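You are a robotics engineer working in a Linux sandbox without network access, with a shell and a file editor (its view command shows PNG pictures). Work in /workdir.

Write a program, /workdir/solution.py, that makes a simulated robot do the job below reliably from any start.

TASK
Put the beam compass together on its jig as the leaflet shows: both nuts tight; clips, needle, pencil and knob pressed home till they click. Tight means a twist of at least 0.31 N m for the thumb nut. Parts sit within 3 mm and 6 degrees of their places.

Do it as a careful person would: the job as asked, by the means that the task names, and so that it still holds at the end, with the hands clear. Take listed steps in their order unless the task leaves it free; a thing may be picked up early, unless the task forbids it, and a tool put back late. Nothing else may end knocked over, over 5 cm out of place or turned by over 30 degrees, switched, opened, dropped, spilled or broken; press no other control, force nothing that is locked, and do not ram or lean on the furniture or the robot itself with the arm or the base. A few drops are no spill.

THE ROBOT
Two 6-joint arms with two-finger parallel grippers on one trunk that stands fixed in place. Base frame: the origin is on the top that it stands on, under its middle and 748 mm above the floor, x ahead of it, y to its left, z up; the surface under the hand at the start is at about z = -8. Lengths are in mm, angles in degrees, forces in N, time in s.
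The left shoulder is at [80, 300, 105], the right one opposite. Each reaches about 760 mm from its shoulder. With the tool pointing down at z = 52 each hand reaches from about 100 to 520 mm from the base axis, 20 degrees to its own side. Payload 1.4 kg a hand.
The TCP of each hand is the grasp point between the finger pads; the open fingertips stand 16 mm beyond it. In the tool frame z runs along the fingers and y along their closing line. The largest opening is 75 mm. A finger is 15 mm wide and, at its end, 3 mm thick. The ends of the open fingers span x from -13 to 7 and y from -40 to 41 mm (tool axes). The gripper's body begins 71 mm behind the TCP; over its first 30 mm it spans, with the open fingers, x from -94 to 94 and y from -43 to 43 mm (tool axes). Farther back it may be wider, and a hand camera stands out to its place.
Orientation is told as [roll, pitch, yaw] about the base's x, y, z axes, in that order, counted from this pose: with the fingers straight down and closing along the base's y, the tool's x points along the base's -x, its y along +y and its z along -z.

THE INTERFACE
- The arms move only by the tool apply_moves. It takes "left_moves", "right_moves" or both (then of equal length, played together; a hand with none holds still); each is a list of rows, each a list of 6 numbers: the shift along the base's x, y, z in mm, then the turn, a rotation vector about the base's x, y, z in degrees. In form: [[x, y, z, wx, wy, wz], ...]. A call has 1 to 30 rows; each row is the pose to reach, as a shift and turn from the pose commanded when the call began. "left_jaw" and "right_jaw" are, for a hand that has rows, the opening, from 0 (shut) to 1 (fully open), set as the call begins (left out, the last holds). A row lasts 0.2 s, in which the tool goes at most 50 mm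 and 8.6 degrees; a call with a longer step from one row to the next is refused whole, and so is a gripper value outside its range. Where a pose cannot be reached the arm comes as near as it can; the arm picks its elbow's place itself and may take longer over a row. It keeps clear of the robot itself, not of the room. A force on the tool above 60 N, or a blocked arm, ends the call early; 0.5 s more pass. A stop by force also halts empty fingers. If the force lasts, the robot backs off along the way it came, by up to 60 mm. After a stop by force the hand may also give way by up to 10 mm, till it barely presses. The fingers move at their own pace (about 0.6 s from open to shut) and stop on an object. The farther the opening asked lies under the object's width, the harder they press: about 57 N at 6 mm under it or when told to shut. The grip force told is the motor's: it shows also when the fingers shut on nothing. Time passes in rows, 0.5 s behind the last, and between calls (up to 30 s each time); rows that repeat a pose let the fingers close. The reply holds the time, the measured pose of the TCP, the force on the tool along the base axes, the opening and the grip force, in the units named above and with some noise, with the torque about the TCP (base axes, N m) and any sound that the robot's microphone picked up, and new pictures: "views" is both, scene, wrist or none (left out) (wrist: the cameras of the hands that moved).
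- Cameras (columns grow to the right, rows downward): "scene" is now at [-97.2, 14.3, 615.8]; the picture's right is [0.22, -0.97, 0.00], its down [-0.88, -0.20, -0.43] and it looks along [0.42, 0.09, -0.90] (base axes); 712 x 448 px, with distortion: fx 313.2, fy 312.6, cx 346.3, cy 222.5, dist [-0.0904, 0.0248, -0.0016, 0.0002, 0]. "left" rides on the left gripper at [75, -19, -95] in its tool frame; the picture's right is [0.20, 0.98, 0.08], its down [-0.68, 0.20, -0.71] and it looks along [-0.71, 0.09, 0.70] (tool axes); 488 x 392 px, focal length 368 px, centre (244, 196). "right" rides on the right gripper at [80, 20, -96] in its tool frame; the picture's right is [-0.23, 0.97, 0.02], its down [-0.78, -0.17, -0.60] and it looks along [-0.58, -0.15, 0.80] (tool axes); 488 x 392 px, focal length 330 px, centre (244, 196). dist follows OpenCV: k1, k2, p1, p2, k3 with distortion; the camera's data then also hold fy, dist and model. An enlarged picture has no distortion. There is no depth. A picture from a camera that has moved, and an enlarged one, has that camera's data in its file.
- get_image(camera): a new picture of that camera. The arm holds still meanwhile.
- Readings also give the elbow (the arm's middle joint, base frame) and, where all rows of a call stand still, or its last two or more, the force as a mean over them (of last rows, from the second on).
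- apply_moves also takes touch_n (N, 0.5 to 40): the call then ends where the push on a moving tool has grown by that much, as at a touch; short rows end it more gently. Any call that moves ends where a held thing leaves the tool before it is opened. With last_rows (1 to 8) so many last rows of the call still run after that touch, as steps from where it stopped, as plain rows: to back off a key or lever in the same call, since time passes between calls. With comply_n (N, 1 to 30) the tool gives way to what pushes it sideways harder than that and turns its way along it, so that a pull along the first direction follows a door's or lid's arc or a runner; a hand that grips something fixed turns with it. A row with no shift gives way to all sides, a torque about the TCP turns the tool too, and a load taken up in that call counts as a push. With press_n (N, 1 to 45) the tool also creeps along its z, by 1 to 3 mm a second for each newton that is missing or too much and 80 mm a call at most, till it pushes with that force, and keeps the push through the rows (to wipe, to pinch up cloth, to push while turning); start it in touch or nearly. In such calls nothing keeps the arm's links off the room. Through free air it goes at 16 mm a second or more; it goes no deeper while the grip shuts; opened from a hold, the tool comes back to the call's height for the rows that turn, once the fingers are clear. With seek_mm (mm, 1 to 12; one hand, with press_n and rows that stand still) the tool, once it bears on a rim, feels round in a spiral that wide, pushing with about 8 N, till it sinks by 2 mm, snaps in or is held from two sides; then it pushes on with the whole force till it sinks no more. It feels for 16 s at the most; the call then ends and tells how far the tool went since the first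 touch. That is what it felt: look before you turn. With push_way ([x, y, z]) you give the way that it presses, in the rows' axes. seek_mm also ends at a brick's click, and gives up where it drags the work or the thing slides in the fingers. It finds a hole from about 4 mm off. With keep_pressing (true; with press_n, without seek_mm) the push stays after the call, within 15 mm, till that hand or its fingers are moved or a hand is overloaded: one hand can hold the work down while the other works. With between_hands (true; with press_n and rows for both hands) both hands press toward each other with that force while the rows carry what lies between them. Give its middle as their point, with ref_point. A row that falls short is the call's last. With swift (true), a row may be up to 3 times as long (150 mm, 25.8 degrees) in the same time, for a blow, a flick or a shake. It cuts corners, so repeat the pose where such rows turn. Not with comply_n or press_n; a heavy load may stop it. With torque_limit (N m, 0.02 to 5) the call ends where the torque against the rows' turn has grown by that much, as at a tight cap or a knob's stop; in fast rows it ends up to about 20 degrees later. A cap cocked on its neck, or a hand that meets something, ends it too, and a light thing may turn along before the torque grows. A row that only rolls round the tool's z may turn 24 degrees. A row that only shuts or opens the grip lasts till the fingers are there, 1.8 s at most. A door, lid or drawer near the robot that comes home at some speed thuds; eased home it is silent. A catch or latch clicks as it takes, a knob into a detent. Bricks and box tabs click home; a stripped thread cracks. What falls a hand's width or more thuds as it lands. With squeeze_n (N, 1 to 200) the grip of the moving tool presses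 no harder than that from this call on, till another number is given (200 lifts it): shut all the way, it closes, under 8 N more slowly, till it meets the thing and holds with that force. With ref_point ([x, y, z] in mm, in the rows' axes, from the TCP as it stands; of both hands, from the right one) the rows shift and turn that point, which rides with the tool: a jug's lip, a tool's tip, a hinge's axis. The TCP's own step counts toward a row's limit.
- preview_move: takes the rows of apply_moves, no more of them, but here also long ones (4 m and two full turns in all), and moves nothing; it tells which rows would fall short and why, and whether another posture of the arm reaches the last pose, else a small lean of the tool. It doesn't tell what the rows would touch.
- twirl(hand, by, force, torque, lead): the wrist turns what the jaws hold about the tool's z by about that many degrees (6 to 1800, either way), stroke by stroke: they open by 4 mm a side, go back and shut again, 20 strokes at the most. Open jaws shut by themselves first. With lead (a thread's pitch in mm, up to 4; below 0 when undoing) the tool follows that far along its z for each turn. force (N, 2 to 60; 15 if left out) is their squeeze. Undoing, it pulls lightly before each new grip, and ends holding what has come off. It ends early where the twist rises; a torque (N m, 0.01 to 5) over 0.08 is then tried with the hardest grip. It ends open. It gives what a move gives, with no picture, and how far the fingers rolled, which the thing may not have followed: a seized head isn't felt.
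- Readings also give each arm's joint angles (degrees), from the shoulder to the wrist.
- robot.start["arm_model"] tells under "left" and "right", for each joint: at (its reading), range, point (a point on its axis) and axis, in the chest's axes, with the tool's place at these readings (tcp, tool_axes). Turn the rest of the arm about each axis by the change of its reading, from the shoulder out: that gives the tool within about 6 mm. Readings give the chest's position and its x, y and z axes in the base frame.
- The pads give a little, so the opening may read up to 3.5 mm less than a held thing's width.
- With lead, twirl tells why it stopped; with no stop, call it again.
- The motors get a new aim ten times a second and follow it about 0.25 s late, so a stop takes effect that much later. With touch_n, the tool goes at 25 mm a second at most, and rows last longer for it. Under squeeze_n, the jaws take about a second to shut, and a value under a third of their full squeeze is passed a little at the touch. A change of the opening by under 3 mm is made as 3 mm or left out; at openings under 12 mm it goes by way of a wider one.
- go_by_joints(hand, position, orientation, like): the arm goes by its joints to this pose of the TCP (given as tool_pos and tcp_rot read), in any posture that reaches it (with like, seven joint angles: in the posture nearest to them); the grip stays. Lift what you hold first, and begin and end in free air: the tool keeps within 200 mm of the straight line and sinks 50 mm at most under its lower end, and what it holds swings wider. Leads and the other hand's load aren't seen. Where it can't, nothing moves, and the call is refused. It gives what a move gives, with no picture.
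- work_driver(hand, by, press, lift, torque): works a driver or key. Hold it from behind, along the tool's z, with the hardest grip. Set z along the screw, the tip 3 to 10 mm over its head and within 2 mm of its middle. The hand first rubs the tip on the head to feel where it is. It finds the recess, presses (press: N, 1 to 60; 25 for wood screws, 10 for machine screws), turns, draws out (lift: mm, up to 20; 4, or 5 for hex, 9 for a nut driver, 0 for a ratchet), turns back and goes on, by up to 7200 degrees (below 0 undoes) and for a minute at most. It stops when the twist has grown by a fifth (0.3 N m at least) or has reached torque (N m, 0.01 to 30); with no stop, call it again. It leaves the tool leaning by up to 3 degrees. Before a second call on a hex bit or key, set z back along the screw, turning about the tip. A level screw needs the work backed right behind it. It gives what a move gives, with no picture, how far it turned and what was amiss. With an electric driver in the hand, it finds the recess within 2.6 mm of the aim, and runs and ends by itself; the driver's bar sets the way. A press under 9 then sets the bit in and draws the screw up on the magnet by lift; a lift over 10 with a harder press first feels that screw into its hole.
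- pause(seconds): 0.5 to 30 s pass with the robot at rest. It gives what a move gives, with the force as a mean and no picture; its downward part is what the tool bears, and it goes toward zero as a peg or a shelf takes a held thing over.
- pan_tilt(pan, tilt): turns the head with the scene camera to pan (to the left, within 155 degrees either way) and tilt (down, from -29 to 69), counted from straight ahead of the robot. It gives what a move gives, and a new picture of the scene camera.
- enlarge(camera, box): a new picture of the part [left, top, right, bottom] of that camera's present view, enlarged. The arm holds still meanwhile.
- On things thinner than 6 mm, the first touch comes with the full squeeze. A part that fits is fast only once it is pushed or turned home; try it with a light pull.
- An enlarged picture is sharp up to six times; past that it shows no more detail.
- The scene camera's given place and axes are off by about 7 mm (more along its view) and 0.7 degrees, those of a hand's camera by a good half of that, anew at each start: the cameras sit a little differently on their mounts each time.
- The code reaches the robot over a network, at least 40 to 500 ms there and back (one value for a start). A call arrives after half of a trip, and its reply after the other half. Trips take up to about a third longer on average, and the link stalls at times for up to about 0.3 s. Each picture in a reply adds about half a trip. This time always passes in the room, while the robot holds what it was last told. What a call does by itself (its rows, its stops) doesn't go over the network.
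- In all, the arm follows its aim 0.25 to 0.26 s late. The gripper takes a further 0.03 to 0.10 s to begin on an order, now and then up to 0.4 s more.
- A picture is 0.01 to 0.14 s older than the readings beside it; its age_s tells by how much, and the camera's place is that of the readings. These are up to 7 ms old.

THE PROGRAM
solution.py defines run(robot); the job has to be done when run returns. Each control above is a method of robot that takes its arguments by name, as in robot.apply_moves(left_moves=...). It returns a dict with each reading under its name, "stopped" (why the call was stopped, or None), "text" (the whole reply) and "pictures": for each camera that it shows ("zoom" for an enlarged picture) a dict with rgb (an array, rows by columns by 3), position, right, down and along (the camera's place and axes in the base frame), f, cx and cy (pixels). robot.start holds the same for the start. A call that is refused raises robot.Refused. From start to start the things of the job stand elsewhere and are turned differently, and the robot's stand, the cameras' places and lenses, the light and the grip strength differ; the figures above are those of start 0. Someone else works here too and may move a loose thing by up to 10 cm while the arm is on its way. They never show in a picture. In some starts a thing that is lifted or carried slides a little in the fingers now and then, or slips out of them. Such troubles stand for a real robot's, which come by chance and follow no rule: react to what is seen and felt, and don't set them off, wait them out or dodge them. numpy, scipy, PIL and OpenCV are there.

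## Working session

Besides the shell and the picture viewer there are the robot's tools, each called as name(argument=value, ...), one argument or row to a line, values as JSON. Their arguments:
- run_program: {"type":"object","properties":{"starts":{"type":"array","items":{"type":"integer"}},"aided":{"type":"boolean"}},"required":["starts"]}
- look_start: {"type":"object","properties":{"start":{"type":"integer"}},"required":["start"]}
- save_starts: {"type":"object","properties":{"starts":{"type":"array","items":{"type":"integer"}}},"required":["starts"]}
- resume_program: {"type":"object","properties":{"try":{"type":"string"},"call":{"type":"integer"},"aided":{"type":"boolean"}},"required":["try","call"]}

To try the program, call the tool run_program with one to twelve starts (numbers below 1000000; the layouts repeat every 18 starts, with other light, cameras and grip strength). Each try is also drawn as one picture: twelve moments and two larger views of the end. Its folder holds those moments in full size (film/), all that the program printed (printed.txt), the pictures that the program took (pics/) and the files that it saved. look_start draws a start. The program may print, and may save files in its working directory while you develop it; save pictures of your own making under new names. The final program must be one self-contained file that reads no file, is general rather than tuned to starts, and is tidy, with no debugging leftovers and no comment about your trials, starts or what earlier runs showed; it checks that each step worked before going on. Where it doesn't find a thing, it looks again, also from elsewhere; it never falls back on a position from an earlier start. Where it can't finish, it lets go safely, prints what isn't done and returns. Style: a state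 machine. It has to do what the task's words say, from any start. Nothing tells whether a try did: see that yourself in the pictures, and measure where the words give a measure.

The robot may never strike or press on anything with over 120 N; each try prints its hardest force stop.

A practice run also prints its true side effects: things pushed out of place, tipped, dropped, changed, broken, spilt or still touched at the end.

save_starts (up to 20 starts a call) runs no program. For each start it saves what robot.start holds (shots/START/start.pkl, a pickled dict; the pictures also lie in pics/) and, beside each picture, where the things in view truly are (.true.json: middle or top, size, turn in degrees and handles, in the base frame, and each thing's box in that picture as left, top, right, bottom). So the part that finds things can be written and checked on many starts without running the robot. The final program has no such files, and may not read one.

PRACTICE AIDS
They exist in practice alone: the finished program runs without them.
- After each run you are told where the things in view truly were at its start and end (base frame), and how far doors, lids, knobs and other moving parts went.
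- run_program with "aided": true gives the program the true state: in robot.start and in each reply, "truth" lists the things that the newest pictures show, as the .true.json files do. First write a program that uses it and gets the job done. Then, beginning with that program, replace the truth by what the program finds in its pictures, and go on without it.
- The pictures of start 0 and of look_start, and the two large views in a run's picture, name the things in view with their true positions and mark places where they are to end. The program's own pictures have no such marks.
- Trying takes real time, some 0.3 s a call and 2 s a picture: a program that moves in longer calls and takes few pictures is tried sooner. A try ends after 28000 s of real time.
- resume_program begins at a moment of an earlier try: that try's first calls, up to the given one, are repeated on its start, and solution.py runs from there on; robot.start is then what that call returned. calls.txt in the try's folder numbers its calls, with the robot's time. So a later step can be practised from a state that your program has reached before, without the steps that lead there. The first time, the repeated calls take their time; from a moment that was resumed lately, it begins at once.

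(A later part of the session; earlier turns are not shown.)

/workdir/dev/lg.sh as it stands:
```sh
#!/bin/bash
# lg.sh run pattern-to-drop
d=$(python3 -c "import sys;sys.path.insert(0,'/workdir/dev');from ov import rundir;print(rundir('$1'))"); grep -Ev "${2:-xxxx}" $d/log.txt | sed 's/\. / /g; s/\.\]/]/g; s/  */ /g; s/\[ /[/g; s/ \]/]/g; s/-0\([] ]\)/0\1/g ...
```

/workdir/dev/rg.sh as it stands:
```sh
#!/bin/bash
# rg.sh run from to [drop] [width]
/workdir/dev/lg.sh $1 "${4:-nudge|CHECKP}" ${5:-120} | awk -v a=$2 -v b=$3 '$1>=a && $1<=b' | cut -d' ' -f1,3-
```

```bash
cd /workdir; cat src/e_belief.py src/f_eyes.py
```

```text
# --------------------------------------------------------------------------- where everything is believed to be

LINK_MASSES = ((1, 1.47, (0, 0, 132)), (2, 0.98, (122, 0, 54)), (3, 0.47, (0, 0, -55)), (4, 0.4, (0, 0, 0)),
               (5, 0.7, (0, 0, -75)))
BACKLASH = np.array([0.14, 0.02, 0.02, 0.05, 0.07, 0.1])
JOINT_PLAY = np.array([0.08, 0.05, 0.06, 0.1, 0.12, 0.16])


@dataclass(eq=False)
class Thing:
    """A thing's pose counts from its carrier: a hand, another thing, or with none the base frame.

    While it has no pose, the search for it begins at the hint."""
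    name: str
    kind: Kind
    carrier: object = None
    pose: np.ndarray = None
    hint: np.ndarray = field(default_factory=lambda: 320 * X)

    @property
    def located(self):
        return self.pose is not None and (self.carrier in (None, *HANDS) or self.carrier.located)


def spread(shift, turn):
    """Covariance of a pose from standard deviations in mm and degrees, each one number or three."""
    return np.diag(np.r_[np.broadcast_to(shift, 3), np.broadcast_to(turn, 3)] ** 2.0)


def twists(pose):
    """Maps a small shift and turn in the pose's own axes to the same motion about the base frame's origin."""
    axes, matrix = pose[:3, :3], np.zeros((6, 6))
    matrix[:3, :3] = matrix[3:, 3:] = axes
    matrix[:3, 3:] = np.radians(np.cross(pose[:3, 3], axes.T).T)
    return matrix


def joint_loads(hand, joints):
    """The torque of the arm's weight about each joint, in N m."""
    frames, loads = link_frames(hand, joints), np.zeros(np.shape(joints))
    axes = joint_axes(frames)
    for link, mass, middle in LINK_MASSES:
        lever = (frames[..., link, :3, :] @ (*middle, 1))[..., None, :] - frames[..., :6, :3, 3]
        torques = 0.00981 * mass * (axes[..., 1] * lever[..., 0] - axes[..., 0] * lever[..., 1])
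        loads[..., :link + 1] += torques[..., :link + 1]
    return loads


def turned_spread(axes, covariance):
    both = np.kron(np.eye(2), axes)
    return both @ covariance @ both.T


class Belief:
    """One Kalman filter over the kit's size, the errors of the arms and cameras, and the poses of all things."""

    def __init__(self, things):
        self.things, self.slots, self.joints, self.links, self.placed = things, {}, {}, {}, {}
        unknowns = [("scale", [0.045], 1), ("scene", [5, 5, 9, 0.6, 0.6, 0.6], 0)]
        for hand in HANDS:
            unknowns += [((hand, "foot"), [5, 5, 5, 0.8, 0.8, 0.1], 0), ((hand, "joints"), [1.5, 1.5, 2, 3, 2, 3], 0),
                         ((hand, "sag"), [0, 0.06, 0.08, 0.3, 0.4, 0], [0, 0.05, 0.1, 0.2, 0.7, 0]),
                         ((hand, "play"), JOINT_PLAY, 0), ((hand, "camera"), [2.6, 2.6, 4.6, 0.35, 0.35, 0.35], 0)]
        for thing in things:
            unknowns += [(thing, np.ones(6), 0), ((thing, "size"), [0.001 + 0.08 / thing.kind.shape.radius], 0)]
        self.values = np.concatenate([np.broadcast_to(value, len(sigma)) for _, sigma, value in unknowns]) * 1.0
        self.covariance = np.diag(np.concatenate([sigma for _, sigma, _ in unknowns]) ** 2)
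        for (name, sigma, _), end in zip(unknowns, np.cumsum([len(sigma) for _, sigma, _ in unknowns])):
            self.slots[name] = slice(end - len(sigma), end)
        self.first_values, self.first_covariance = self.values.copy(), self.covariance.copy()

    @property
    def scale(self):
        return self.values[0]

    def size(self, thing):
        return self.scale if thing.kind.scaled else 1.0

    def located(self):
        return [thing for thing in self.things if thing.located]

    def loosen(self, name, covariance):
        self.covariance[self.slots[name], self.slots[name]] += covariance

    def freedom(self, thing, shift, turn):
        """Covariance of a thing's unseen motion, in its own axes.

        One that rests hardly tilts, and a flat one in the jaws only slides along them."""
        if thing.carrier not in HANDS:
            return turned_spread(self.pose(thing)[:3, :3].T, spread(shift, (0.2 * turn, 0.2 * turn, turn)))
        if thing.kind.flat:
            return turned_spread(thing.pose[:3, :3].T, spread((shift, 0.05, shift), (0.05, turn, 0.05)))
        return spread(shift, turn)

    def stir(self, thing, shift, turn):
        self.loosen(thing, self.freedom(thing, shift, turn))

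    def forget_errors(self, hand):
        slot = slice(self.slots[hand, "foot"].start, self.slots[hand, "camera"].stop)
        self.values[slot], self.placed = self.first_values[slot], {}
        self.covariance[slot], self.covariance[:, slot] = self.first_covariance[slot], self.first_covariance[:, slot]

    def read_joints(self, hand, joints):
        """Takes new joint readings. The farther the arm went, the more of its small errors are forgotten."""
        travel = np.abs(joints - self.joints.get(hand, joints))
        self.joints[hand], self.placed = joints, {}
        self.links[hand] = np.clip(self.links.get(hand, joints), joints - BACKLASH, joints + BACKLASH)
        slot, kept = self.slots[hand, "play"], 0.95 * np.exp(-travel / 0.7 - travel.max() / 30)
        self.values[slot] *= kept
        self.covariance[slot] *= kept[:, None]
        self.covariance[:, slot] *= kept
        self.loosen((hand, "play"), np.diag((1 - kept ** 2) * JOINT_PLAY ** 2))
        self.loosen((hand, "joints"), np.diag(travel * 0.006 ** 2))
        self.loosen((hand, "foot"), spread(0.02, 0.001) * travel.max())

    def corrected(self, pose, slopes, name):
        """A pose with one of the filter's corrections applied, and its twist per unit of each unknown."""
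        slot, slopes = self.slots[name], slopes + np.zeros((6, len(self.values)))
        pose = pose @ frame(self.values[slot][:3], self.values[slot][3:])
        slopes[:, slot] = twists(pose)
        return pose, slopes

    def joint_errors(self, hand, joints):
        offset, sag, play = (self.values[self.slots[hand, name]] for name in ("joints", "sag", "play"))
        return offset + sag * joint_loads(hand, joints) + play

    def footing(self, hand):
        """The motion that takes an arm from where it is meant to stand to where it does, with slopes."""
        foot, slopes = self.corrected(frame(ARM_FOOT[hand]), 0, (hand, "foot"))
        return foot @ frame(-ARM_FOOT[hand]), slopes

    def frames(self, hand, joints):
        """The true frames of the links and the tool at these joint readings."""
        return self.footing(hand)[0] @ link_frames(hand, joints + self.joint_errors(hand, joints))

    def true_tool(self, hand, joints):
        frames, slopes = self.frames(hand, joints), self.footing(hand)[1]
        for name, factor in (("joints", 1), ("play", 1), ("sag", joint_loads(hand, joints))):
            slopes[:, self.slots[hand, name]] = joint_slopes(frames, 0) * factor
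        return frames[6], slopes

    def place(self, what):
        """Pose and slopes of a hand's tool or of a thing."""
        if what not in self.placed:
            if what is None:
                self.placed[what] = np.eye(4), np.zeros((6, len(self.values)))
            elif what in HANDS:
                self.placed[what] = self.true_tool(what, self.links[what])
            else:
                pose, slopes = self.place(what.carrier)
                self.placed[what] = self.corrected(pose @ what.pose, slopes, what)
        return self.placed[what]

    def pose(self, what):
        return self.place(what)[0]

    def camera(self, name, mount):
        """Pose and slopes of a camera; its mount is the pose that is read, on the tool or in the base frame."""
        if name == "scene":
            return self.corrected(mount, 0, name)
        pose, slopes = self.place(name)
        return self.corrected(pose @ mount, slopes, (name, "camera"))

    def joints_to_reach(self, hand, goals):
        """The joint readings at which the tool truly stands at the goals, and how far they are from their limits."""
        joints, stretch = joints_for(hand, inverse(self.footing(hand)[0]) @ goals)
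        joints = joints - self.joint_errors(hand, joints - self.values[self.slots[hand, "joints"]])
        margins = np.minimum(joints - JOINT_RANGE[:, 0], JOINT_RANGE[:, 1] - joints).min(axis=-1)
        return joints, np.minimum(margins, stretch / 2)

    def put(self, thing, pose, covariance, carrier=None):
        """Starts afresh with a thing; pose and covariance are in the carrier's axes."""
        slot = self.slots[thing]
        thing.carrier, thing.pose, self.placed = carrier, pose, {}
        self.values[slot] = self.covariance[slot] = self.covariance[:, slot] = 0
        self.loosen(thing, turned_spread(pose[:3, :3].T, covariance))

    def lose(self, thing):
        if thing.located:
            thing.hint = self.pose(thing)[:3, 3]
        thing.carrier, thing.pose, self.placed = None, None, {}

    def hand_over(self, thing, carrier):
        """Lets a thing ride with another carrier from now on."""
        (pose, slopes), (base, base_slopes) = self.place(thing), self.place(carrier)
        change = np.eye(len(self.values))
        change[self.slots[thing]] = np.linalg.solve(twists(pose), slopes - base_slopes)
        self.covariance = change @ self.covariance @ change.T
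        self.values[self.slots[thing]] = 0
        thing.carrier, thing.pose, self.placed = carrier, inverse(base) @ pose, {}

    def relative(self, viewer, what):
        """A thing or tool as seen from a viewer's pose and slopes, in units of its nominal size, with slopes."""
        (eye, eye_slopes), (pose, slopes) = viewer, self.place(what)
        seen = inverse(eye) @ pose
        slopes = np.linalg.solve(twists(frame(pose[:3, 3], eye[:3, :3])), slopes - eye_slopes)
        if what not in HANDS:
            size = self.size(what) + self.values[self.slots[what, "size"]]
            seen[:3, 3] /= size
            slopes[:3, self.slots[what, "size"].start] -= seen[:3, 3]
            slopes[:3, self.slots["scale"].start] -= seen[:3, 3] * what.kind.scaled
            slopes[:3] /= size
        return seen, slopes

    def doubt(self, slopes):
        return slopes @ self.covariance @ slopes.T

    def absorb(self, predict, sighting):
        """Takes in a sighting; predict gives the pose that it is about, with slopes, by the present values."""
        soften = np.linalg.inv(np.eye(6) + sighting.information @ spread(0.05, 0.03))
        information, pull, before = soften @ sighting.information, soften @ sighting.pull, self.values
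        for _ in range(3):
            seen, slopes = predict()
            gain = self.covariance @ slopes.T @ np.linalg.inv(np.eye(6) + information @ self.doubt(slopes))
            news = step_between(seen, sighting.pose) + slopes @ (self.values - before)
            values = before + gain @ (information @ news + pull)
            change, self.values, self.placed = np.abs(values - self.values).max(), values, {}
            if change < 0.5:
                break
        self.covariance = self.covariance - gain @ information @ slopes @ self.covariance
        self.covariance = (self.covariance + self.covariance.T) / 2
        for thing in self.located():
            slot = self.slots[thing]
            thing.pose = thing.pose @ frame(self.values[slot][:3], self.values[slot][3:])
            self.values[slot] = 0


# --------------------------------------------------------------------------- looking

CELL = 200
CELLS = [np.array([x, y, 0.0]) for x in (200, 400, 600) for y in range(-500, 701, CELL)]
BEYOND_DOUBT, SURE, FOUND, SEEN = 0.76, 0.66, 0.58, 0.5


def camera_pose(data):
    left, _, right = np.linalg.svd(np.c_[data["right"], data["down"], data["along"]])
    return frame(data["position"], left @ right)


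def white_of(rgb):
    """The camera's colour cast, from the greyish pixels of a picture."""
    pixels, white = np.float32(rgb[::4, ::4]), np.ones(3, np.float32)
    for limit in (0.1, 0.05, 0.04):
        _, saturation, brightness = hue_saturation_brightness(pixels / white)
        grey = pixels[(saturation < limit) & (brightness > 65) & (brightness < 235)]
        if len(grey) > 200:
            white = np.median(grey / grey.mean(axis=1, keepdims=True), axis=0)
    return white


def cells_near(point):
    return sorted(CELLS, key=lambda cell: length((cell - point)[:2]))


def distinct(guesses, kind, angle, most):
    """The best of (score, pose) that lie apart or differ by more than an angle."""
    kept = []
    for score, pose in sorted(guesses, key=lambda each: -each[0]):
        if all(length(carry(pose - other, kind.shape.middle)) > 20
               or length(step_between(nearest_twin(kind, pose, other, 1), other)[3:]) > angle for _, other in kept):
            kept.append((score, pose))
        if len(kept) == most:
            break
    return kept


def best_span(values):
    """The run of values with the greatest sum."""
    sums = np.r_[0, np.cumsum(values)]
    end = max(np.argmax(sums - np.minimum.accumulate(sums)), 1)
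    return slice(np.argmin(sums[:end]), end)


class Eyes:
    """Takes pictures, finds things in them and tells the belief."""

    def __init__(self, link, belief):
        self.link, self.belief = link, belief
        self.lens = dict(link.reading["pictures"])
        self.white = {camera: white_of(data["rgb"]) for camera, data in self.lens.items()}
        self.mount = {hand: inverse(link.tool(hand)) @ camera_pose(self.lens[hand]) for hand in HANDS}
        self.mount["scene"] = camera_pose(self.lens["scene"])

    def turn_head(self, point):
        offset = point - self.mount["scene"][:3, 3]
        pan, tilt = np.degrees([math.atan2(offset[1], offset[0]), math.atan2(-offset[2], length(offset[:2]))])
        self.lens["scene"] = self.link.call("pan_tilt", pan=float(pan), tilt=float(min(tilt, 66)))["pictures"]["scene"]
        self.mount["scene"] = camera_pose(self.lens["scene"])

    def balance(self, camera):
        self.white[camera] = white_of(self.link.call("get_image", camera=camera)["pictures"][camera]["rgb"])

    def pixels(self, camera, points):
        """Where points lie in a camera's plain picture, and its pixels per mm there."""
        lens = self.lens[camera]
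        seen = carry(inverse(self.belief.camera(camera, self.mount[camera])[0]), np.atleast_2d(points))
        depth = np.maximum(seen[:, 2:], 30)
        flat = seen[:, :2] / depth
        (k1, k2), square = lens.get("dist", (0, 0))[:2], np.minimum(np.sum(flat ** 2, axis=1, keepdims=True), 2)
        return flat * (1 + k1 * square + k2 * square ** 2) * lens["f"] + (lens["cx"], lens["cy"]), lens["f"] / depth

    def snap(self, camera, points, border):
        """An enlarged picture of the points, with a border of so many mm."""
        size = np.array(self.lens[camera]["rgb"].shape[1::-1])
        pixels, per_mm = self.pixels(camera, points)
        if camera == "scene" and np.any(np.abs(pixels - size / 2) + border * per_mm > size / 2):
            self.turn_head(np.atleast_2d(points).mean(axis=0))
            pixels, per_mm = self.pixels(camera, points)
        low, high = np.clip([(pixels - border * per_mm).min(axis=0), (pixels + border * per_mm).max(axis=0)], 0, size)
        half = size / 2 * np.clip(((high - low) / size).max(), 1 / 6, 1)
        middle = np.clip((low + high) / 2, half, size - half)
        reply = self.link.call("enlarge", camera=camera, box=[round(v) for v in np.r_[middle - half, middle + half]])
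        return Picture(camera, reply["pictures"]["zoom"], self.white[camera], self.mount[camera])

    def viewer(self, picture):
        return self.belief.camera(picture.camera, picture.mount)

    def body(self, hand):
        """(shape, pose) of the pieces of an arm, the fingers first."""
        tool, frames = self.belief.pose(hand), self.belief.frames(hand, self.belief.links[hand])
        pieces = [(shape, tool @ frame(Y * side * self.link.opening(hand) / 2)) for side, shape in FINGERS.items()]
        pieces += [(shape, tool if link == 6 else frames[link]) for link, shape in ARM_BODY.items()]
        return pieces + [(CAMERA_BODY, tool @ self.mount[hand])]

    def screens(self, picture, thing, pose):
        """What may stand between the camera and a thing that has this pose before it."""
        eye, size = inverse(self.viewer(picture)[0]), self.belief.size(thing)
        bodies = [(other.kind.shape, self.belief.pose(other), self.belief.size(other), 0.5)
                  for other in self.belief.located() if other is not thing]
        for hand in HANDS:
            own = hand == picture.camera
            bodies += [(shape, place, 1, (0.7 if own else 1.5) if k < 2 else 5)
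                       for k, (shape, place) in enumerate(self.body(hand)[:2 if own else None])]
        target, screens = carry(pose, thing.kind.shape.middle) * size, []
        for shape, place, scale, grown in bodies:
            seen = eye @ place
            middle = carry(seen, shape.middle * scale)
            nearest = target * np.clip(middle @ target / (target @ target), 0, 1)
            if length(middle - nearest) < shape.radius * scale + thing.kind.shape.radius * size + 15:
                screens.append((shape, np.diag([1 / scale] * 3 + [1]) @ inverse(seen) @ np.diag([size] * 3 + [1]), grown))
        return screens

    def corners(self, thing):
        return carry(self.belief.pose(thing), thing.kind.shape.corners * self.belief.size(thing))

    def sight(self, picture, thing, slack=(0.1, 0.05)):
        expected, slopes = self.belief.relative(self.viewer(picture), thing)
        doubt = self.belief.doubt(slopes) + turned_spread(expected[:3, :3], self.belief.freedom(thing, *slack))
        return track(picture, thing.kind.shape, expected, doubt, self.screens(picture, thing, expected))

    def observe(self, picture, thing):
        """Looks for a thing near where it is believed to be. True if seen, False if missing, None if out of sight."""
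        sighting = self.sight(picture, thing)
        if sighting is None or sighting.share * thing.kind.shape.radius < 2.5:
            return None
        if sighting.score < SURE:
            slack = 3, min(6, 200 / thing.kind.shape.radius)
            shifted = self.sight(picture, thing, slack)
            if shifted and shifted.score > max(sighting.score, SEEN) + 0.08:
                self.belief.stir(thing, *slack)
                sighting = shifted
        if sighting.score < SEEN:
            return False if sighting.share > 0.3 else None
        self.belief.absorb(lambda: self.belief.relative(self.viewer(picture), thing), sighting)
        return True

    def look(self, camera, things, points=None, border=15):
        """Takes one picture of the points, or else of the things, and observes each thing."""
        points = np.vstack([self.corners(thing) for thing in things]) if points is None else points
        picture = self.snap(camera, points, border)
        return [self.observe(picture, thing) for thing in things]

    def look_at_fingers(self, hand):
        """Learns how a hand's camera sits on it, from the fingers in its picture."""
        opening = self.link.opening(hand)
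        shape = Shape(finger_solids(opening, 1) + finger_solids(opening, -1), spacing=1)
        tips = [(0, side * opening / 2, z) for side in (-1, 1) for z in (-20, FINGERTIP)]
        picture = self.snap(hand, carry(self.belief.pose(hand), tips), 14)
        expected, slopes = self.belief.relative(self.viewer(picture), hand)
        sighting = track(picture, shape, expected, self.belief.doubt(slopes) + spread(0.1, 0.05), [])
        if sighting is None or sighting.edges < SEEN:
            return False
        self.belief.absorb(lambda: self.belief.relative(self.viewer(picture), hand), sighting)
        return True


class Finder:
    """Searches pictures for things whose place is not known."""

    def __init__(self, eyes, jig):
        self.eyes, self.belief, self.jig, self.tiles = eyes, eyes.belief, jig, {}

    def claimed(self, picture, thing):
        """The areas of a picture that show the thing's look-alikes."""
        eye, areas = inverse(self.eyes.viewer(picture)[0]), []
        for other in self.belief.located():
            if other is not thing and (other.kind in (thing.kind, LEAFLET, JIG) or other.carrier):
                pose, size = eye @ self.belief.pose(other), self.belief.size(other) + 0.08 * (other.kind is LEAFLET)
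                solids = [carry(pose, solid.corners * size) for solid in other.kind.shape.solids[other.kind is JIG:]]
                areas += [picture.project(corners) for corners in solids if corners[:, 2].min() > 30]
        return areas

    def grounded(self, picture, thing, pose):
        """The pose, slid along the line of sight onto the jig's base if it is seen against that."""
        if not (thing.kind.grips and self.jig.located):
            return pose
        base, to_jig = JIG.shape.solids[0], inverse(self.belief.pose(self.jig))
        corners = carry(to_jig @ pose, thing.kind.shape.corners * self.belief.scale) / self.belief.scale
        sight = pose[:3, 3] - self.eyes.viewer(picture)[0][:3, 3]
        shift = sight / sight[2] * (base.corners[:, 2].max() - corners[:, 2].min())
        off_middle = corners.mean(axis=0) + to_jig[:3, :3] @ shift - base.middle
        return moved(pose, shift * self.belief.scale) if np.all(np.abs(off_middle[:2]) < base.half[:2]) else pose

    def guesses(self, picture, thing, spot, rests, reach, heading=None):
        """(score, pose in the base frame) of clearly different ways in which a thing may lie near a spot."""
        kind, eye, claimed = thing.kind, self.eyes.viewer(picture)[0], self.claimed(picture, thing)
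        unsure = kind.scaled and self.belief.covariance[0, 0] > 0.02 ** 2
        doubt, found = turned_spread(eye[:3, :3].T, spread((1, 1, 0.01), 0.001)), []
        pixels = reach * picture.focal / max(carry(inverse(eye), spot)[2], 100)
        for size in (0.95, 1, 1.05) if unsure else (self.belief.size(thing),):
            poses = [kind.resting(turn, yaw, spot, size) for turn, span in rests
                     for yaw in np.arange(0, span, np.clip(400 / kind.shape.radius, 3, 15))]
            poses = [inverse(eye) @ pose for pose in poses if heading is None or abs(pose[:3, 0] @ heading) > 0.99]
            poses = [frame(pose[:3, 3] / size, pose[:3, :3]) for pose in poses]
            found += [(score, eye @ frame(pose[:3, 3] * size, pose[:3, :3]))
                      for score, pose in search(picture, kind.crown or kind.shape, poses, doubt, pixels, (), claimed)]
        return distinct(found, kind, 25, 7)

    def suppose(self, thing, pose):
        """Begins with a rough pose. A board lies on the same table as the jig, and the beam on one of its faces."""
        base = self.jig if self.jig.located and thing is not self.jig else None
        pose, doubt = inverse(self.belief.pose(base)) @ pose, spread((8, 8, 6), min(8, 280 / thing.kind.shape.radius))
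        if thing.kind is BEAM:
            roll = math.degrees(math.atan2(pose[2, 1], pose[2, 2]))
            pose = pose @ frame(8 * Z, X * (90 * round(roll / 90) - roll)) @ frame(-8 * Z)
            doubt = turned_spread(pose[:3, :3], spread(8, (0.4, 2, 2)))
        elif not thing.kind.grips:
            pose[2, 3] *= base is None
            doubt = spread((8, 8, 0.3 if base else 6), (0.05, 0.05, 3))
        self.belief.put(thing, pose, doubt, base)
        self.belief.hand_over(thing, None)

    def test(self, picture, thing, pose):
        """The score and the fitted pose of a guess."""
        self.suppose(thing, pose)
        sighting, thing.pose = self.eyes.sight(picture, thing), None
        if sighting is None or sighting.share < 0.25:
            return 0, pose
        fitted = frame(sighting.pose[:3, 3] * self.belief.size(thing), sighting.pose[:3, :3])
        score = sighting.score - 0.3 * max(0.6 - sighting.share, 0) - 0.5 * max(0.35 - sighting.ends, 0)
        return score, self.eyes.viewer(picture)[0] @ fitted if thing.kind.grips else pose

    def examine(self, camera, thing, pose):
        """Takes a close look at a guess, trying all ways of lying there. Gives the best score, pose and picture."""
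        kind, corners = thing.kind, carry(pose, thing.kind.shape.corners * self.belief.size(thing))
        picture = self.eyes.snap(camera, corners, 30)
        spot = np.r_[carry(pose, kind.shape.middle)[:2], corners[:, 2].min()]
        others = self.guesses(picture, thing, spot, kind.leanings(), 20, pose[:3, 0] if kind.shape.radius > 100 else None)
        tests = [self.test(picture, thing, start) for start in [pose] + [start for _, start in others]]
        order = np.argsort([-score - 0.04 * (k == 0) for k, (score, _) in enumerate(tests)])
        return *self.test(picture, thing, tests[order[0]][1]), picture

    def accept(self, thing, score, pose, picture):
        thing.pose = None
        if score > FOUND:
            self.suppose(thing, pose)
            self.eyes.observe(picture, thing)
        return score > FOUND

    def confirm(self, camera, thing):
        """Sees a thing again near its believed place, a small one on whatever face, or else forgets that place."""
        pose = self.belief.pose(thing)
        if thing.kind.shape.radius > 50 and self.eyes.look(camera, [thing], border=30) == [True]:
            return True
        self.belief.lose(thing)
        return self.accept(thing, *self.examine(camera, thing, pose))

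    def trace_board(self, board):
        """Finds a plain board, whose size is not fixed, as the rectangle that holds the most of its colour."""
        picture = self.eyes.snap("scene", board.hint, 220)
        eye, scale, best = inverse(self.eyes.viewer(picture)[0]), self.belief.scale, 1000
        wood = np.float32(likeness(hue_saturation_brightness(picture.blurred(1)), "pine", False)) - 0.55
        for thing in self.belief.located():
            area = cv2.convexHull(np.int32(picture.project(carry(eye, self.eyes.corners(thing)))))
            cv2.fillConvexPoly(wood, area, -0.05 if thing.kind.grips else -0.3)
        ticks = np.arange(-220, 221, 2)
        for yaw in range(90):
            pose = frame(board.hint, Z * yaw)
            grids = [np.stack(np.broadcast_arrays(ticks[:, None], ticks, z), axis=-1) for z in (0, 8)]
            flat = np.minimum(*(cv2.remap(wood, np.float32(picture.project(carry(eye @ pose, grid))), None,
                                          cv2.INTER_LINEAR, borderValue=-1) for grid in grids))
            ys = best_span(cv2.blur(flat, (1, 60)).max(axis=0))
            for _ in range(2):
                xs = best_span(flat[:, ys].sum(axis=1))
                ys = best_span(flat[xs].sum(axis=0))
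            if flat[xs, ys].sum() > best:
                best, (across, along) = flat[xs, ys].sum(), np.array(flat[xs, ys].shape) / scale
                board.kind = Kind(Shape([slab(across, (-along, along), (1, 8), "pine")]), [(UPRIGHT, 180)])
                self.suppose(board, pose @ frame((ticks[xs].mean(), ticks[ys].mean(), 0)))
        if board.located:
            self.eyes.observe(picture, board)

    def tile(self, camera, cell, radius):
        key = camera, *cell[:2], radius
        if key not in self.tiles:
            self.tiles[key] = self.eyes.snap(camera, cell, radius)
        return self.tiles[key]

    def candidates(self, camera, thing, cells):
        """The likeliest poses of a thing in some cells of the table."""
        kind, found = thing.kind, []
        floor = (self.belief.pose(self.jig)[2, 3] if self.jig.located else -5) + 6 * bool(kind.grips)
        for cell, rest in itertools.product(cells, kind.rests):
            picture = self.tile(camera, cell + Z * floor, 170 if kind.shape.radius < 100 else 280)
            found += [(score, self.grounded(picture, thing, pose))
                      for score, pose in self.guesses(picture, thing, cell + Z * floor, [rest], 0.7 * CELL)]
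        return [pose for _, pose in distinct(found, kind, 10 if kind.shape.radius > 100 else 180, 5)]

    def find(self, camera, thing, cells, likely=(), refuted=()):
        """Tries the likely poses, then searches cells of the table, the first few first, sparing refuted spots."""
        def examined(poses):
            return (self.examine(camera, thing, pose) for pose in poses
                    if all(length((carry(pose, thing.kind.shape.middle) - spot)[:2]) > 20 for spot in refuted))

        results = [(0, None, None), *((score + 0.1, *rest) for score, *rest in examined(likely))]
        for some in filter(None, (cells[:4], cells[4:9], cells[9:])):
            if max(result[0] for result in results) > SURE:
                break
            for result in examined(self.candidates(camera, thing, some)):
                results.append(result)
                if result[0] > BEYOND_DOUBT:
                    break
        return self.accept(thing, *max(results, key=lambda result: result[0]))
```

```bash
cd /workdir; cat dev/harness.py; ls runs | tail -15
```

```text
# ===================== development harness (not part of the final program)
import pickle, os, sys, time, traceback, re
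np.set_printoptions(precision=2, suppress=True, linewidth=200)
class Dev: calls=0; file=None; link=None; truth={}; last=None; job=None
def log(*a):
    if Dev.file is None: Dev.file=open('log.txt','w',buffering=1)
    print(f"{Dev.calls} {Dev.link.reading['time_s'] if Dev.link else 0:.0f}s",*a,file=Dev.file)
_call=Link.call
def call(self,name,**k):
    Dev.link=self; Dev.calls+=1
    try: r=_call(self,name,**k)
    except Trouble as e: log('REFUSED',e); raise
    for t in r.get('truth') or []: Dev.truth[t['name'],tuple(t.get('centre',()))]=dict(t,call=Dev.calls)
    if name=='preview_move' and 'short' in r['text']: log('  preview',r['text'][:330].replace('\n',' | '))
    if name not in('enlarge','get_image','preview_move'):
        extra=[l for l in r['text'].split('\n') if l and not re.match(r'(time_s|left_|right_|chest|head pan|truth|.*joints allow)',l)]
        if r['stopped'] or (extra and name!='pan_tilt') or name in('twirl',) or 'sound' in r: log('  CALL',name,{a:b for a,b in k.items() if 'moves' not in a},' | '.join(extra)[:400])
    return r
Link.call=call
_sight=Eyes.sight
def sight(self,pic,t,*a):
    s=_sight(self,pic,t,*a); Dev.sights=getattr(Dev,'sights',[])[-3:]+[s]; return s
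Eyes.sight=sight
_observe=Eyes.observe
def observe(self,pic,t):
    Dev.sights=[]; B=self.belief; M0,S0=B.relative(self.viewer(pic),t); D0=B.doubt(S0); r=_observe(self,pic,t); M,_=B.relative(self.viewer(pic),t)
    d=step_between(M0,M)
    log('   see',pic.camera,t.name,r,' '.join(f'[{s.score:.2f} e{s.edges:.2f} c{s.colour:.2f} sh{s.share:.2f} su{s.surprise:.0f}]' for s in Dev.sights if s),f'd {length(d[:3]):.1f}mm {length(d[3:]):.1f}deg')
    if DUMP: 
        os.makedirs('dump',exist_ok=True); sh={id(v):k for k,v in _shared().items()}
        pickle.dump(dict(camera=pic.camera,white=pic.white,f=pic.focal,c=pic.centre+.5,jpg=cv2.imencode('.jpg',pic.rgb[...,::-1],[1,95,cv2.IMWRITE_JPEG_SAMPLING_FACTOR,cv2.IMWRITE_JPEG_SAMPLING_FACTOR_444])[1],kind=sh[id(t.kind)],M0=M0,M=M,doubt=D0,ok=r,best=max(filter(None,Dev.sights),key=lambda s:s.score).pose if any(Dev.sights) else None,
            screens=[(_shapes()[id(a)],b,c) for a,b,c in self.screens(pic,t,M0)]),open(f'dump/{Dev.calls:04d}_{t.name.replace(" ","")}.pkl','wb'))
    if OVERLAYS:
        if not hasattr(pic,'ov'): pic.ov=pic.rgb.copy(); pic.n=Dev.calls
        o=Outline(pic,t.kind.shape,M,self.screens(pic,t,M),600); q=np.round(o.pixels).astype(int)
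        for dx,dy in((0,0),(1,0),(0,1),(1,1)): pic.ov[q[:,1]+dy,q[:,0]+dx]=(0,255,0) if r else (255,0,255)
        os.makedirs('ov',exist_ok=True); cv2.imwrite(f'ov/{pic.n:04d}.jpg',pic.ov[...,::-1])
    return r
Eyes.observe=observe
OVERLAYS=True; DUMP=False
def _shapes(): return {**{id(v.shape):k+'.shape' for k,v in globals().items() if isinstance(v,Kind)},**{id(v):f'FINGERS[{k}]' for k,v in FINGERS.items()},**{id(v):f'ARM_BODY[{k}]' for k,v in ARM_BODY.items()},id(CAMERA_BODY):'CAMERA_BODY'}
def _shared(): return {k:v for k,v in globals().items() if isinstance(v,(Kind,Shape)) or (isinstance(v,type) and v.__module__==Kind.__module__)}
def checkpoint(job,tag):
    ids={id(v):k for k,v in _shared().items()}; ids[id(job.link.robot)]='robot'; ids[id(job.finder.tiles)]='tiles'
    class P(pickle.Pickler):
        def persistent_id(s,o): return ids.get(id(o))
    os.makedirs('ck',exist_ok=True)
    with open(f'ck/{Dev.calls}.pkl','wb') as f: P(f).dump((job,Dev.calls,Dev.truth))
    log('CHECKPOINT',tag,f'cpu {time.process_time():.0f}')
def restore(path,robot):
    class U(pickle.Unpickler):
        def persistent_load(s,k): return robot if k=='robot' else {} if k=='tiles' else globals()[k]
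    job,Dev.calls,Dev.truth=U(open(path,'rb')).load(); Dev.link=job.link
    return job
def photo(job,cam,point,border,tag=''):
    p=job.eyes.snap(cam,np.array(point,float),border); os.makedirs('ov',exist_ok=True); cv2.imwrite(f'ov/{Dev.calls:04d}.jpg',p.rgb[...,::-1]); log('photo',cam,tag)
def watcher(J,hand,point,dist=260):
    v=J.hands[hand].viewpoints(point,dist); cams=J.belief.frames(hand,v)[:,6]@J.eyes.mount[hand]; other=J.hands[HANDS[hand=='left']].arm.pose[:3,3]
    d=np.linalg.norm(J.belief.frames(hand,v)[:,6,:2,3]-other[:2],axis=1)-0.5*cams[:,2,3]; J.hands[hand].arm.travel(v[d.argmax()],75)
def run(robot):
    try: main(robot)
    except Exception: log('\n'.join(l for l in traceback.format_exc().split('\n') if not l.startswith('    '))); print('crashed')
    log('END cpu',round(time.process_time()))
    if QUIET: robot.pan_tilt(pan=0,tilt=-29)
QUIET=True
def aim(self,look,miss,allowed,tries):
    def m():
        s,p=miss(); ax=unit(allowed.T); log('  miss',ax@s,'F',self.link.force(self.name)); Dev.n+=1; return s,p
    Dev.n=0; r=_aim(self,look,m,allowed,tries)
    if tries>5 or r>1: log(' aim',Dev.n,round(r,1))
    return r
_aim=Hand.aim; Hand.aim=aim
def _wrap(name):
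    f=getattr(Job,name)
    def g(J):
        if name in('choose_step','insert','press','brace','screw','recover','set_down','hand_over','carry','inspect','take'): checkpoint(J,name+(' '+J.step.part if J.todo else ''))
        t=time.process_time(); step=J.step if J.todo else None
        try: r=f(J)
        except Trouble as e:
            log('TROUBLE',name,e); Dev.troubles=getattr(Dev,'troubles',0)+1
            if Dev.troubles>MAXTROUBLE: raise RuntimeError('too many')
            raise
        if name=='survey': log('SURVEY',round(J.belief.scale,3),*[f"{t.name}{carry(J.belief.pose(t),t.kind.shape.middle).round() if t.located else ' MISSING'}" for t in J.things.values()])
        if name=='inspect':
            for s in STEPS: log('FINAL',s.part,J.assembly.offset(s).round(1))
        if name in('plan','approach','brace','press','hand_over'): m=J.move; log('PLAN',step.part,m.hand,m.ending,f'cost {m.cost:.1f} open {m.opening:.0f} lean {angle_between((J.belief.pose(J.part)@m.tool)[:3,2],-Z):.0f}/{angle_between((m.target@m.tool)[:3,2],-Z) if m.target is not None else 0:.0f} cpu {time.process_time()-t:.1f}')
        if name in('insert','verify','place'): log(name.upper(),step.part,J.assembly.offset(step).round(1))
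        return r
    g.__name__=name; setattr(Job,name,g)
MAXTROUBLE=8
def examine(self,c,t,p):
    r=_examine(self,c,t,p); log('  exam',c,t.name,round(r[0],2),carry(r[1],t.kind.shape.middle).round(),'up',r[1][2,:3].round(1)); return r
_examine=Finder.examine; Finder.examine=examine
for _s in State:
    if _s.value and hasattr(Job,_s.value): _wrap(_s.value)
def wind(self,step,g):
    a=self.arm.joints[5]; h=self.assembly.height(step); r=_wind(self,step,g); log(' wind',round(h,1),round(a-self.arm.joints[5]),r); return r
_wind=Hand.wind; Hand.wind=wind
def push(self,q,f):
    p=self.pose; r=_push(self,q,f); log('  push',self.hand[0],f.round(),'F',self.link.force(self.hand).round(),self.link.moment(self.hand).round(1),'d',step_between(p,self.pose).round(1),self.link.clicked); return r
_push=Arm.push; Arm.push=push
def dip(self,point,depth,*a):
    z=self.pose[2,3]; _dip(self,point,depth,*a); log(' dip',round(depth,1),round(z-self.pose[2,3],1),self.link.force(self.hand))
_dip=Arm.dip; Arm.dip=dip
def nudge(self,steps):
    q=self.motors.copy(); _nudge(self,steps); log('  nudge',steps,'got',self.motors-q)
_nudge=Arm.nudge; Arm.nudge=nudge
def follow(self,way,pace,*a,**k):
    q=self.joints.copy(); lags={w:l.copy() for w,l in self.lags.items()}; _follow(self,way,pace,*a,**k)
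    if k.get('free',True):
        with open('lags.txt','a') as f: print(*np.r_[HANDS.index(self.hand),pace,self.joints,joint_loads(self.hand,self.joints),self.ways,way[-1]-(way[-2] if len(way)>1 else q),np.where(self.ways>0,lags[1],lags[-1])+(way[-1]-self.joints)*self.ways].round(2),file=f)
_follow=Arm.follow; Arm.follow=follow
029_start12
029_start3
029_start9
030_start0
030_start1
030_start10
030_start11
030_start2
030_start3
030_start4
030_start5
030_start6
030_start7
030_start8
030_start9
```

```bash
cd /workdir; cat src/c_parts.py
```

```text
# --------------------------------------------------------------------------- the kit, in mm at its nominal size

UPRIGHT = (0, 0, 0)


def with_mirror(axis, *solids):
    return [*solids, *(solid.mirrored(axis) for solid in solids)]


def slab(xs, ys, zs, paint):
    """A board with eased upper edges."""
    return Solid([rectangle(xs, ys, zs[0]), rectangle(xs, ys, zs[1] - 0.85),
                  rectangle(xs - 0.85, (ys[0] + 0.85, ys[1] - 0.85), zs[1])], paint, rounded=True)


def jig_shape():
    solids = [slab(149.8, (-69.7, 39.5), (6.2, 21.8), "walnut")]
    solids += with_mirror(X, Solid([rectangle((130.7, 143.1), 9.9, 21.8), rectangle((130.7, 143.1), 9.9, 84),
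                                    rectangle((135, 143.1), 9.9, 88)], "pine"))
    for x, paint in ((-75, "blue"), (75, "orange")):
        rim = (56.2, 63.2)
        solids += [box((x - 17.9, x + 17.9), 17.9, (21.8, 56.2), "pine"),
                   box((x - 17.9, x - 12.42), 12.42, rim, paint), box((x + 12.42, x + 17.9), 12.42, rim, paint),
                   *with_mirror(Y, box((x - 17.9, x + 17.9), (12.42, 17.9), rim, paint))]
    return Shape(solids, spacing=1.2)


def head_shape(paint):
    def prong_ring(radius, z):
        angles = np.linspace(math.asin(3.28 / radius), math.pi - math.asin(3.28 / radius), 9)
        return np.c_[radius * np.cos(angles), radius * np.sin(angles), np.full(9, z)]

    prong = Solid([prong_ring(8.9, 21.5), prong_ring(8.9, 52.8), prong_ring(7.85, 55)], paint)
    return Shape([box(12, 12, (0, 21.5), paint), *with_mirror(Y, prong), box(5.9, (-25, -12), (9.4, 21.5), paint),
                  turned([(8.92, 3.2), (8.92, 21.5)], paint, (0, -30.1))],
                 [(circle(4.7, 21.5, (0, -30.1)), Z)], spacing=1)


def beam_shape():
    return Shape([box(130, 3, (0, 11.75), "steel"), box(104.5, 3, (11.75, 16), "steel"),
                  *with_mirror(X, box((119.45, 130), 3, (11.75, 16), "steel"))], spacing=0.8, most_per_edge=160)


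def pad_shape():
    return Shape([box(9.16, 2.95, (0, 8), "brass"), *with_mirror(X, box((9.16, 16), 7.05, (0, 8), "brass"))],
                 spacing=0.7)


def nut_shape():
    return Shape([turned([(16, 0), (16, 14)], "black", sides=32)],
                 [(circle(9.33, 14, sides=32), Z), (circle(9.33, 0, sides=32), -Z)], spacing=0.8)


def clip_shape():
    leg = Solid([rectangle(7, (4.46, 8), 0), rectangle(7, (3.26, 8), 1.2), rectangle(7, (3.26, 8), 10.2)], "red")
    return Shape([box(6.8, 7.8, (10.2, 20), "red"), *with_mirror(Y, leg)], spacing=0.7)


def needle_shape():
    return Shape([turned([(0.2, 0), (3.4, 16), (3.4, 52.8)], "steel"), turned([(6, 52.8), (6, 96.7)], "steel"),
                  turned([(3.35, 96.7), (3.35, 108.6)], "steel")], spacing=1)


def pencil_shape():
    return Shape([turned([(0.2, 0), (3.34, 18.8), (3.34, 52.8)], "purple"), turned([(6, 52.8), (6, 95.7)], "brass"),
                  turned([(3.35, 95.7), (3.35, 119)], "purple")], spacing=1)


def knob_shape():
    return Shape([turned([(9, 0), (9, 12.9)], "brown"),
                  turned([(8.8, 12.9), (12, 16.1), (12, 24.2), (10, 27.8), (0.5, 29.5)], "brown", rounded=True)],
                 [(circle(4.7, 0), -Z)], spacing=0.8)


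def beam_board_shape():
    cradle = [box((37.6, 61.6), (84.5, 95.1), (8, 17.3), "pine"), box((37.6, 46.1), (84.5, 95.1), (17.3, 26), "pine"),
              box((53.1, 61.6), (84.5, 95.1), (17.3, 26), "pine")]
    holders = [turned([(10.8, 8), (10.8, 64)], "pine", (x, -117.1)) for x in (-47.3, 3.2)]
    return Shape([slab(75, (-142.5, 142.5), (1, 8), "pine"), *holders, *with_mirror(Y, *cradle)], spacing=1.5)


@dataclass(eq=False)
class Kind:
    """What is known of a sort of thing.

    rests: (turn, span) for each way in which it can lie, the span being the yaw after which it looks the same.
    grips: (point, closing axis, width, reach): the fingertips end so far beyond the point that they pinch.
    twins: turns about its middle that leave it looking the same; a round thing also may spin about its z.
    stands: the turns in which it may be set down.
    crown: the piece that still shows when it stands in a holder.
    flat: its grips are on flat faces. stubby: it is about as long as wide, so that the jaws may close on it askew.
    """
    shape: Shape
    rests: list
    grips: list = field(default_factory=list)
    twins: list = field(default_factory=list)
    stands: tuple = (UPRIGHT,)
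    crown: Shape = None
    round: bool = False
    flat: bool = False
    stubby: bool = False
    scaled: bool = True

    def leanings(self):
        """The rests, and each of them propped up on one side."""
        tilt, rests = min(18, 450 / self.shape.radius), list(self.rests)
        for turn, span in self.rests:
            axes = {1: [X], 180: [X, Y], 360: [X, Y, -X, -Y]}[span] if self.grips else []
            rests += [(rotation_vector(rotation(axis * tilt) @ rotation(turn)), 360) for axis in axes]
        return rests

    def resting(self, turn, yaw, spot, size):
        """The pose in which the thing, so turned, has its middle over the spot and its lowest point at that height."""
        axes = rotation(Z * yaw) @ rotation(turn)
        offset = axes @ self.shape.middle * (1, 1, 0) + Z * (self.shape.corners @ axes[2]).min()
        return frame(np.asarray(spot) - offset * size, axes)


def twins_of(kind, scale):
    middle = frame(kind.shape.middle * scale)
    turns = [frame(turn=Z * spin) @ frame(turn=turn)
             for turn in (UPRIGHT, *kind.twins) for spin in (range(0, 360, 15) if kind.round else (0,))]
    return np.array([middle @ turn @ inverse(middle) for turn in turns])


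def nearest_twin(kind, pose, reference, scale):
    """Of the poses that look the same as this one, the one that is turned most like the reference."""
    middle, twins = frame(kind.shape.middle * scale), []
    for turn in (UPRIGHT, *kind.twins):
        twin = pose @ middle @ frame(turn=turn) @ inverse(middle)
        seen = twin[:3, :3].T @ reference[:3, :3]
        spin = math.degrees(math.atan2(seen[1, 0] - seen[0, 1], seen[0, 0] + seen[1, 1]))
        twins.append(twin @ frame(turn=Z * spin * kind.round))
    return max(twins, key=lambda twin: np.sum(twin[:3, :3] * reference[:3, :3]))


def head_kind(paint):
    grips = [((0, 0, 42), rotation(Z * yaw) @ Y, 17.8, 12) for yaw in range(-60, 61, 15)]
    grips += [((0, 0, 42), X, 16.6, 12), ((0, 0, 15), X, 24, 6)]
    rests = [(UPRIGHT, 360), ((0, 90, 0), 360), ((0, -90, 0), 360), ((-92, 0, 0), 360), ((140, 0, 0), 360)]
    return Kind(head_shape(paint), rests, grips)


def pin_kind(shape):
    return Kind(shape, [(UPRIGHT, 1), ((90, 0, 0), 360)], [((0, 0, 80), Y, 12, 10)], stands=(),
                crown=Shape(shape.solids[1:], spacing=1), round=True)


JIG = Kind(jig_shape(), [(UPRIGHT, 360)])
BEAM_BOARD = Kind(beam_board_shape(), [(UPRIGHT, 360)])
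HEAD_BOARD = Kind(Shape([slab(75, (-110, 110), (1, 8), "pine")]), [(UPRIGHT, 180)])
LEAFLET = Kind(Shape([box(210, 148.5, (-3, 0), "paper")], spacing=5), [((60, 0, 0), 360)], scaled=False)
NEEDLE_HEAD, PENCIL_HEAD = head_kind("blue"), head_kind("orange")
BEAM = Kind(beam_shape(), [(UPRIGHT, 180), ((90, 0, 0), 360)],
            [((x, 0, 9), Y, 6, 6.5) for x in range(-54, 55, 18)] + [((x, 0, 8), Z, 16, 2) for x in (-35, 35)],
            [(0, 0, 180)], flat=True)
PAD = Kind(pad_shape(), [(UPRIGHT, 180), ((90, 0, 0), 180)], [((0, 0, 4.5), X, 32, 3.5)],
           [(0, 0, 180), (0, 180, 0), (180, 0, 0)], flat=True)
NUT = Kind(nut_shape(), [(UPRIGHT, 1), ((30, 0, 0), 360), ((90, 0, 0), 180)], [((0, 0, 8), Y, 32, 5.5)],
           [(180, 0, 0)], round=True)
CLIP = Kind(clip_shape(), [((0, 90, 0), 360), ((90, 0, 0), 360), (UPRIGHT, 180), ((180, 0, 0), 180)],
            [((0, 0, 13), Y, 16, 4), ((0, 0, 14), X, 14, 3), ((0, 0, 10), Z, 20, 3)], [(0, 0, 180)],
            (UPRIGHT, (0, 90, 0)), flat=True, stubby=True)
NEEDLE, PENCIL = pin_kind(needle_shape()), pin_kind(pencil_shape())
KNOB = Kind(knob_shape(), [((84, 0, 0), 360), (UPRIGHT, 1), ((180, 0, 0), 1)], [((0, 0, 20), Y, 24, 7)],
            stands=(UPRIGHT, (84, 0, 0)), round=True, stubby=True)


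# --------------------------------------------------------------------------- the robot's own body

FINGER_SECTIONS = (((-84, 6.3), (4.6, 28.6), -71), ((-54.75, 6.2), (2.57, 18.9), -39.5),
                   ((-29.5, 5.9), (0.61, 7.53), -11.55), ((-6.15, 5.84), (-0.2, 2.98), 14.5),
                   ((-4.6, 5), (0.5, 2.2), 15.8))
FINGERTIP, WIDEST_OPENING = 16.0, 75.0


def finger_solids(opening, side):
    rings = [(np.array(rectangle(*section)) + Y * opening / 2) * (1, side, 1) for section in FINGER_SECTIONS]
    return [Solid(pair, "black", rounded=True) for pair in zip(rings, rings[1:])]


FINGERS = {side: Shape(finger_solids(0, side), spacing=20) for side in (-1, 1)}
CAMERA_BODY = Shape([box(17, 17, (-30, -1), "black")], spacing=20)
ARM_BODY = {
    1: Shape([box(40, 40, (-30, 300), "paper")], spacing=50),
    2: Shape([box((-30, 275), 38, (15, 95), "paper")], spacing=50),
    3: Shape([box((-35, 70), 35, (-105, 30), "black")], spacing=50),
    6: Shape([box((-94, 14), 43, (-101, -71), "black"), turned([(33, -185), (33, -101)], "black", (-44, 0))],
             spacing=50),
}
ARM_PROBES = {2: np.array([(x, 0, 60, 48) for x in (60, 120, 180, 245)]), 3: np.array([(20, 0, -65, 58)])}
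MAST = Shape([turned([(55, -20), (55, 20)], "black", (20, 0)), box((-60, 48), 28, (0, 130), "black"),
              box((-220, 5), 28, (130, 700), "black")], spacing=100)
PEDESTAL = Shape([turned([(48, -125), (48, 43)], "black"), box(38, 102, (-125, -93), "black")], spacing=100)
```

```bash
cd /workdir; for s in 1 2 3 4 5 6 7 8; do echo "== $s"; dev/lg.sh 030:$s 'xxxx' 130 | grep -E 'TROUBLE' | cut -d' ' -f1,4- | uniq -f1 | head -9; done
```

```text
== 1
248 take the left hand does not get into place
361 approach no hand can bring the pad 2 to its place
== 2
292 verify the pad 1 does not sit well
724 insert the right arm did not get there: stopped in row 6 (right hand): the force on the tool passed its limit at
845 take the clip 2 is not where it should be
945 take the left hand does not get into place
984 carry the clip 2 is not in the hand as it should be
1049 insert the clip 2 is not in the hand as it should be
1052 plan no hand can bring the clip 2 to its place
1178 verify the clip 2 is not where it should be
== 3
123 approach the needle head is not where it was
770 take the left arm did not get there: out of reach
785 approach the left arm did not get there: out of reach
814 take the clip 1 is not where it should be
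820 recover the left arm did not get there: out of reach
861 take the right arm did not get there: out of reach
976 take the right hand does not get into place
1195 place the clip 2 sticks on its way down
== 4
685 press the left hand does not get into place
902 place the needle sticks on its way down
== 5
793 take the clip 1 is not where it should be
920 take the left arm did not get there: out of reach
1041 approach the left arm did not get there: out of reach
1146 approach the right arm has no free way
== 6
277 place the beam sticks on its way down
348 place the pad 1 sticks on its way down
420 place the pad 2 sticks on its way down
1152 press the needle did not click
1181 take the needle is not where it should be
1290 press the left arm did not get there: out of reach
1361 press the needle is not where it should be
1481 press the needle did not click
== 7
1014 insert the clip 1 does not enter
1349 plan no hand can bring the clip 1 to its place
1404 set_down the clip 1 was set down too often
1419 approach the clip 1 is not where it was
1454 plan no hand can bring the clip 1 to its place
== 8
624 place the clip 1 sticks on its way down
701 take the left hand does not get into place
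1035 insert the clip 1 does not enter
1361 take the clip 1 is not where it should be
1521 take the right hand does not get into place
1784 insert the clip 2 does not enter
```

```bash
cd /workdir; dev/rg.sh 030:1 228 250 'CHECKP' 150; echo; dev/rg.sh 030:4 668 686 'CHECKP' 150
```

```text
229 see left beam board True [0.85 e0.85 c1.00 sh0.34 su3] d 1.6mm 0.2deg
229 see left pad 2 None d 0.0mm 0.0deg
229 see left pencil None d 0.0mm 0.0deg
230 see left beam True [0.64 e0.72 c0.99 sh0.67 su23] [0.86 e0.92 c1.00 sh0.67 su20] d 2.0mm 7.2deg
230 PLAN beam left insert cost 1.7 open 26 lean 8/8 cpu 0.3
232 PLAN beam left insert cost 2.7 open 26 lean 15/15 cpu 0.1
235 see left beam board True [0.85 e0.85 c1.00 sh0.36 su1] d 0.6mm 0.2deg
235 see left pad 2 None d 0.0mm 0.0deg
235 see left pencil None d 0.0mm 0.0deg
236 see left beam True [0.66 e0.71 c0.85 sh0.66 su4] [0.87 e0.91 c1.00 sh0.66 su14] d 3.2mm 5.9deg
238 see left beam True [0.59 e0.64 c0.80 sh0.69 su1] [0.64 e0.71 c0.88 sh0.69 su11] d 1.6mm 0.2deg
238 miss [5.13 4.12 2.37 -0.86 0.81 0.78] F [3.7 -4.1 2.5]
239 nudge [0 0 0.66 0.6 -0.24 -0.3] got [0.05 -0.15 0.22 1.4 -0.22 -0.1]
240 see left beam True [0.62 e0.68 c0.81 sh0.70 su5] [0.77 e0.87 c1.00 sh0.70 su33] d 4.7mm 8.8deg
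240 miss [1.54 -2.27 7.16 -8.26 -1 2.93] F [-5.5 11.1 -3.3]
242 see left beam True [0.38 e0.47 c0.77 sh0.64 su16] [0.66 e0.69 c0.99 sh0.44 su7] d 7.6mm 1.6deg
242 miss [16.1 23.66 -0.75 -6.28 5.55 1.81] F [1.8 -3.7 0]
244 see left beam True [0.67 e0.68 c0.96 sh0.45 su1] d 0.7mm 0.2deg
244 miss [13.63 22.35 -4.12 -6.07 4.2 1.66] F [1.1 -5.4 2.1]
246 see left beam True [0.59 e0.62 c0.92 sh0.46 su5] [0.84 e0.87 c1.00 sh0.32 su7] d 5.8mm 3.3deg
246 miss [23.32 25.82 3.43 -9.04 7.79 1.09] F [1 -2.5 1]
248 see left beam True [0.84 e0.88 c1.00 sh0.31 su13] d 2.3mm 1.0deg
248 miss [21.31 31.55 -3.84 -8.1 6.71 2.46] F [-4 5.7 -2.2]
248 aim 6 12.6
248 TROUBLE take the left hand does not get into place

668 see right beam True [0.92 e0.93 c0.98 sh0.18 su0] d 0.1mm 0.0deg
668 miss [0.94 0.43 0.95 -0.21 0.01 0.05] F [-1.1 -0.2 0.2]
669 PLAN clip 1 right insert cost 2.2 open 26 lean 22/0 cpu 0.6
672 see left jig True [0.83 e0.87 c0.92 sh0.30 su1] d 0.7mm 0.1deg
672 see left needle head True [0.79 e0.84 c0.87 sh0.24 su3] d 0.3mm 1.3deg
672 see left pad 1 None d 0.0mm 0.0deg
672 see left nut 1 True [0.77 e0.80 c0.91 sh0.96 su2] d 0.2mm 0.8deg
672 see left beam True [0.88 e0.89 c1.00 sh0.15 su3] d 0.2mm 0.1deg
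673 see left clip 1 True [0.69 e0.69 c1.00 sh0.92 su2] d 0.3mm 0.3deg
675 see left clip 1 True [0.63 e0.64 c1.00 sh0.90 su5] [0.82 e0.82 c1.00 sh1.00 su2] d 2.6mm 5.9deg
675 miss [1.97 0.08 -0.29 -3.7 -4.22 -2.25] F [0.8 -0.3 0.8]
677 see left clip 1 True [0.56 e0.57 c1.00 sh0.90 su4] [0.82 e0.83 c1.00 sh0.97 su1] d 1.5mm 4.8deg
677 miss [-0.89 -0.93 2.51 -3.5 -4.46 -1.71] F [-0.8 0.6 -0.7]
679 see left clip 1 True [0.58 e0.60 c0.95 sh0.89 su4] [0.76 e0.77 c0.99 sh1.00 su3] d 4.0mm 6.9deg
679 miss [-2.33 -0.38 2.67 -6.52 0.69 -3.46] F [-0.1 0.5 -1]
681 see left clip 1 True [0.59 e0.61 c1.00 sh0.53 su7] [0.59 e0.65 c0.88 sh0.97 su8] d 4.1mm 3.6deg
681 miss [-2.61 2.39 3.57 -1.73 -3.68 0.85] F [-1.7 -1.6 -0.4]
683 see left clip 1 True [0.48 e0.51 c0.99 sh0.49 su7] [0.59 e0.60 c0.99 sh0.57 su2] d 1.9mm 7.0deg
683 miss [0.86 0.72 -0.2 3.62 -3.14 5.13] F [-2.6 1 -0.2]
685 see left clip 1 True [0.52 e0.55 c0.90 sh0.77 su5] [0.66 e0.66 c0.99 sh0.95 su2] d 2.3mm 7.1deg
685 miss [-0.27 -0.99 1.32 -0.3 -5.7 -4.47] F [0.4 0.2 0]
685 aim 6 3.8
685 TROUBLE press the left hand does not get into place
```

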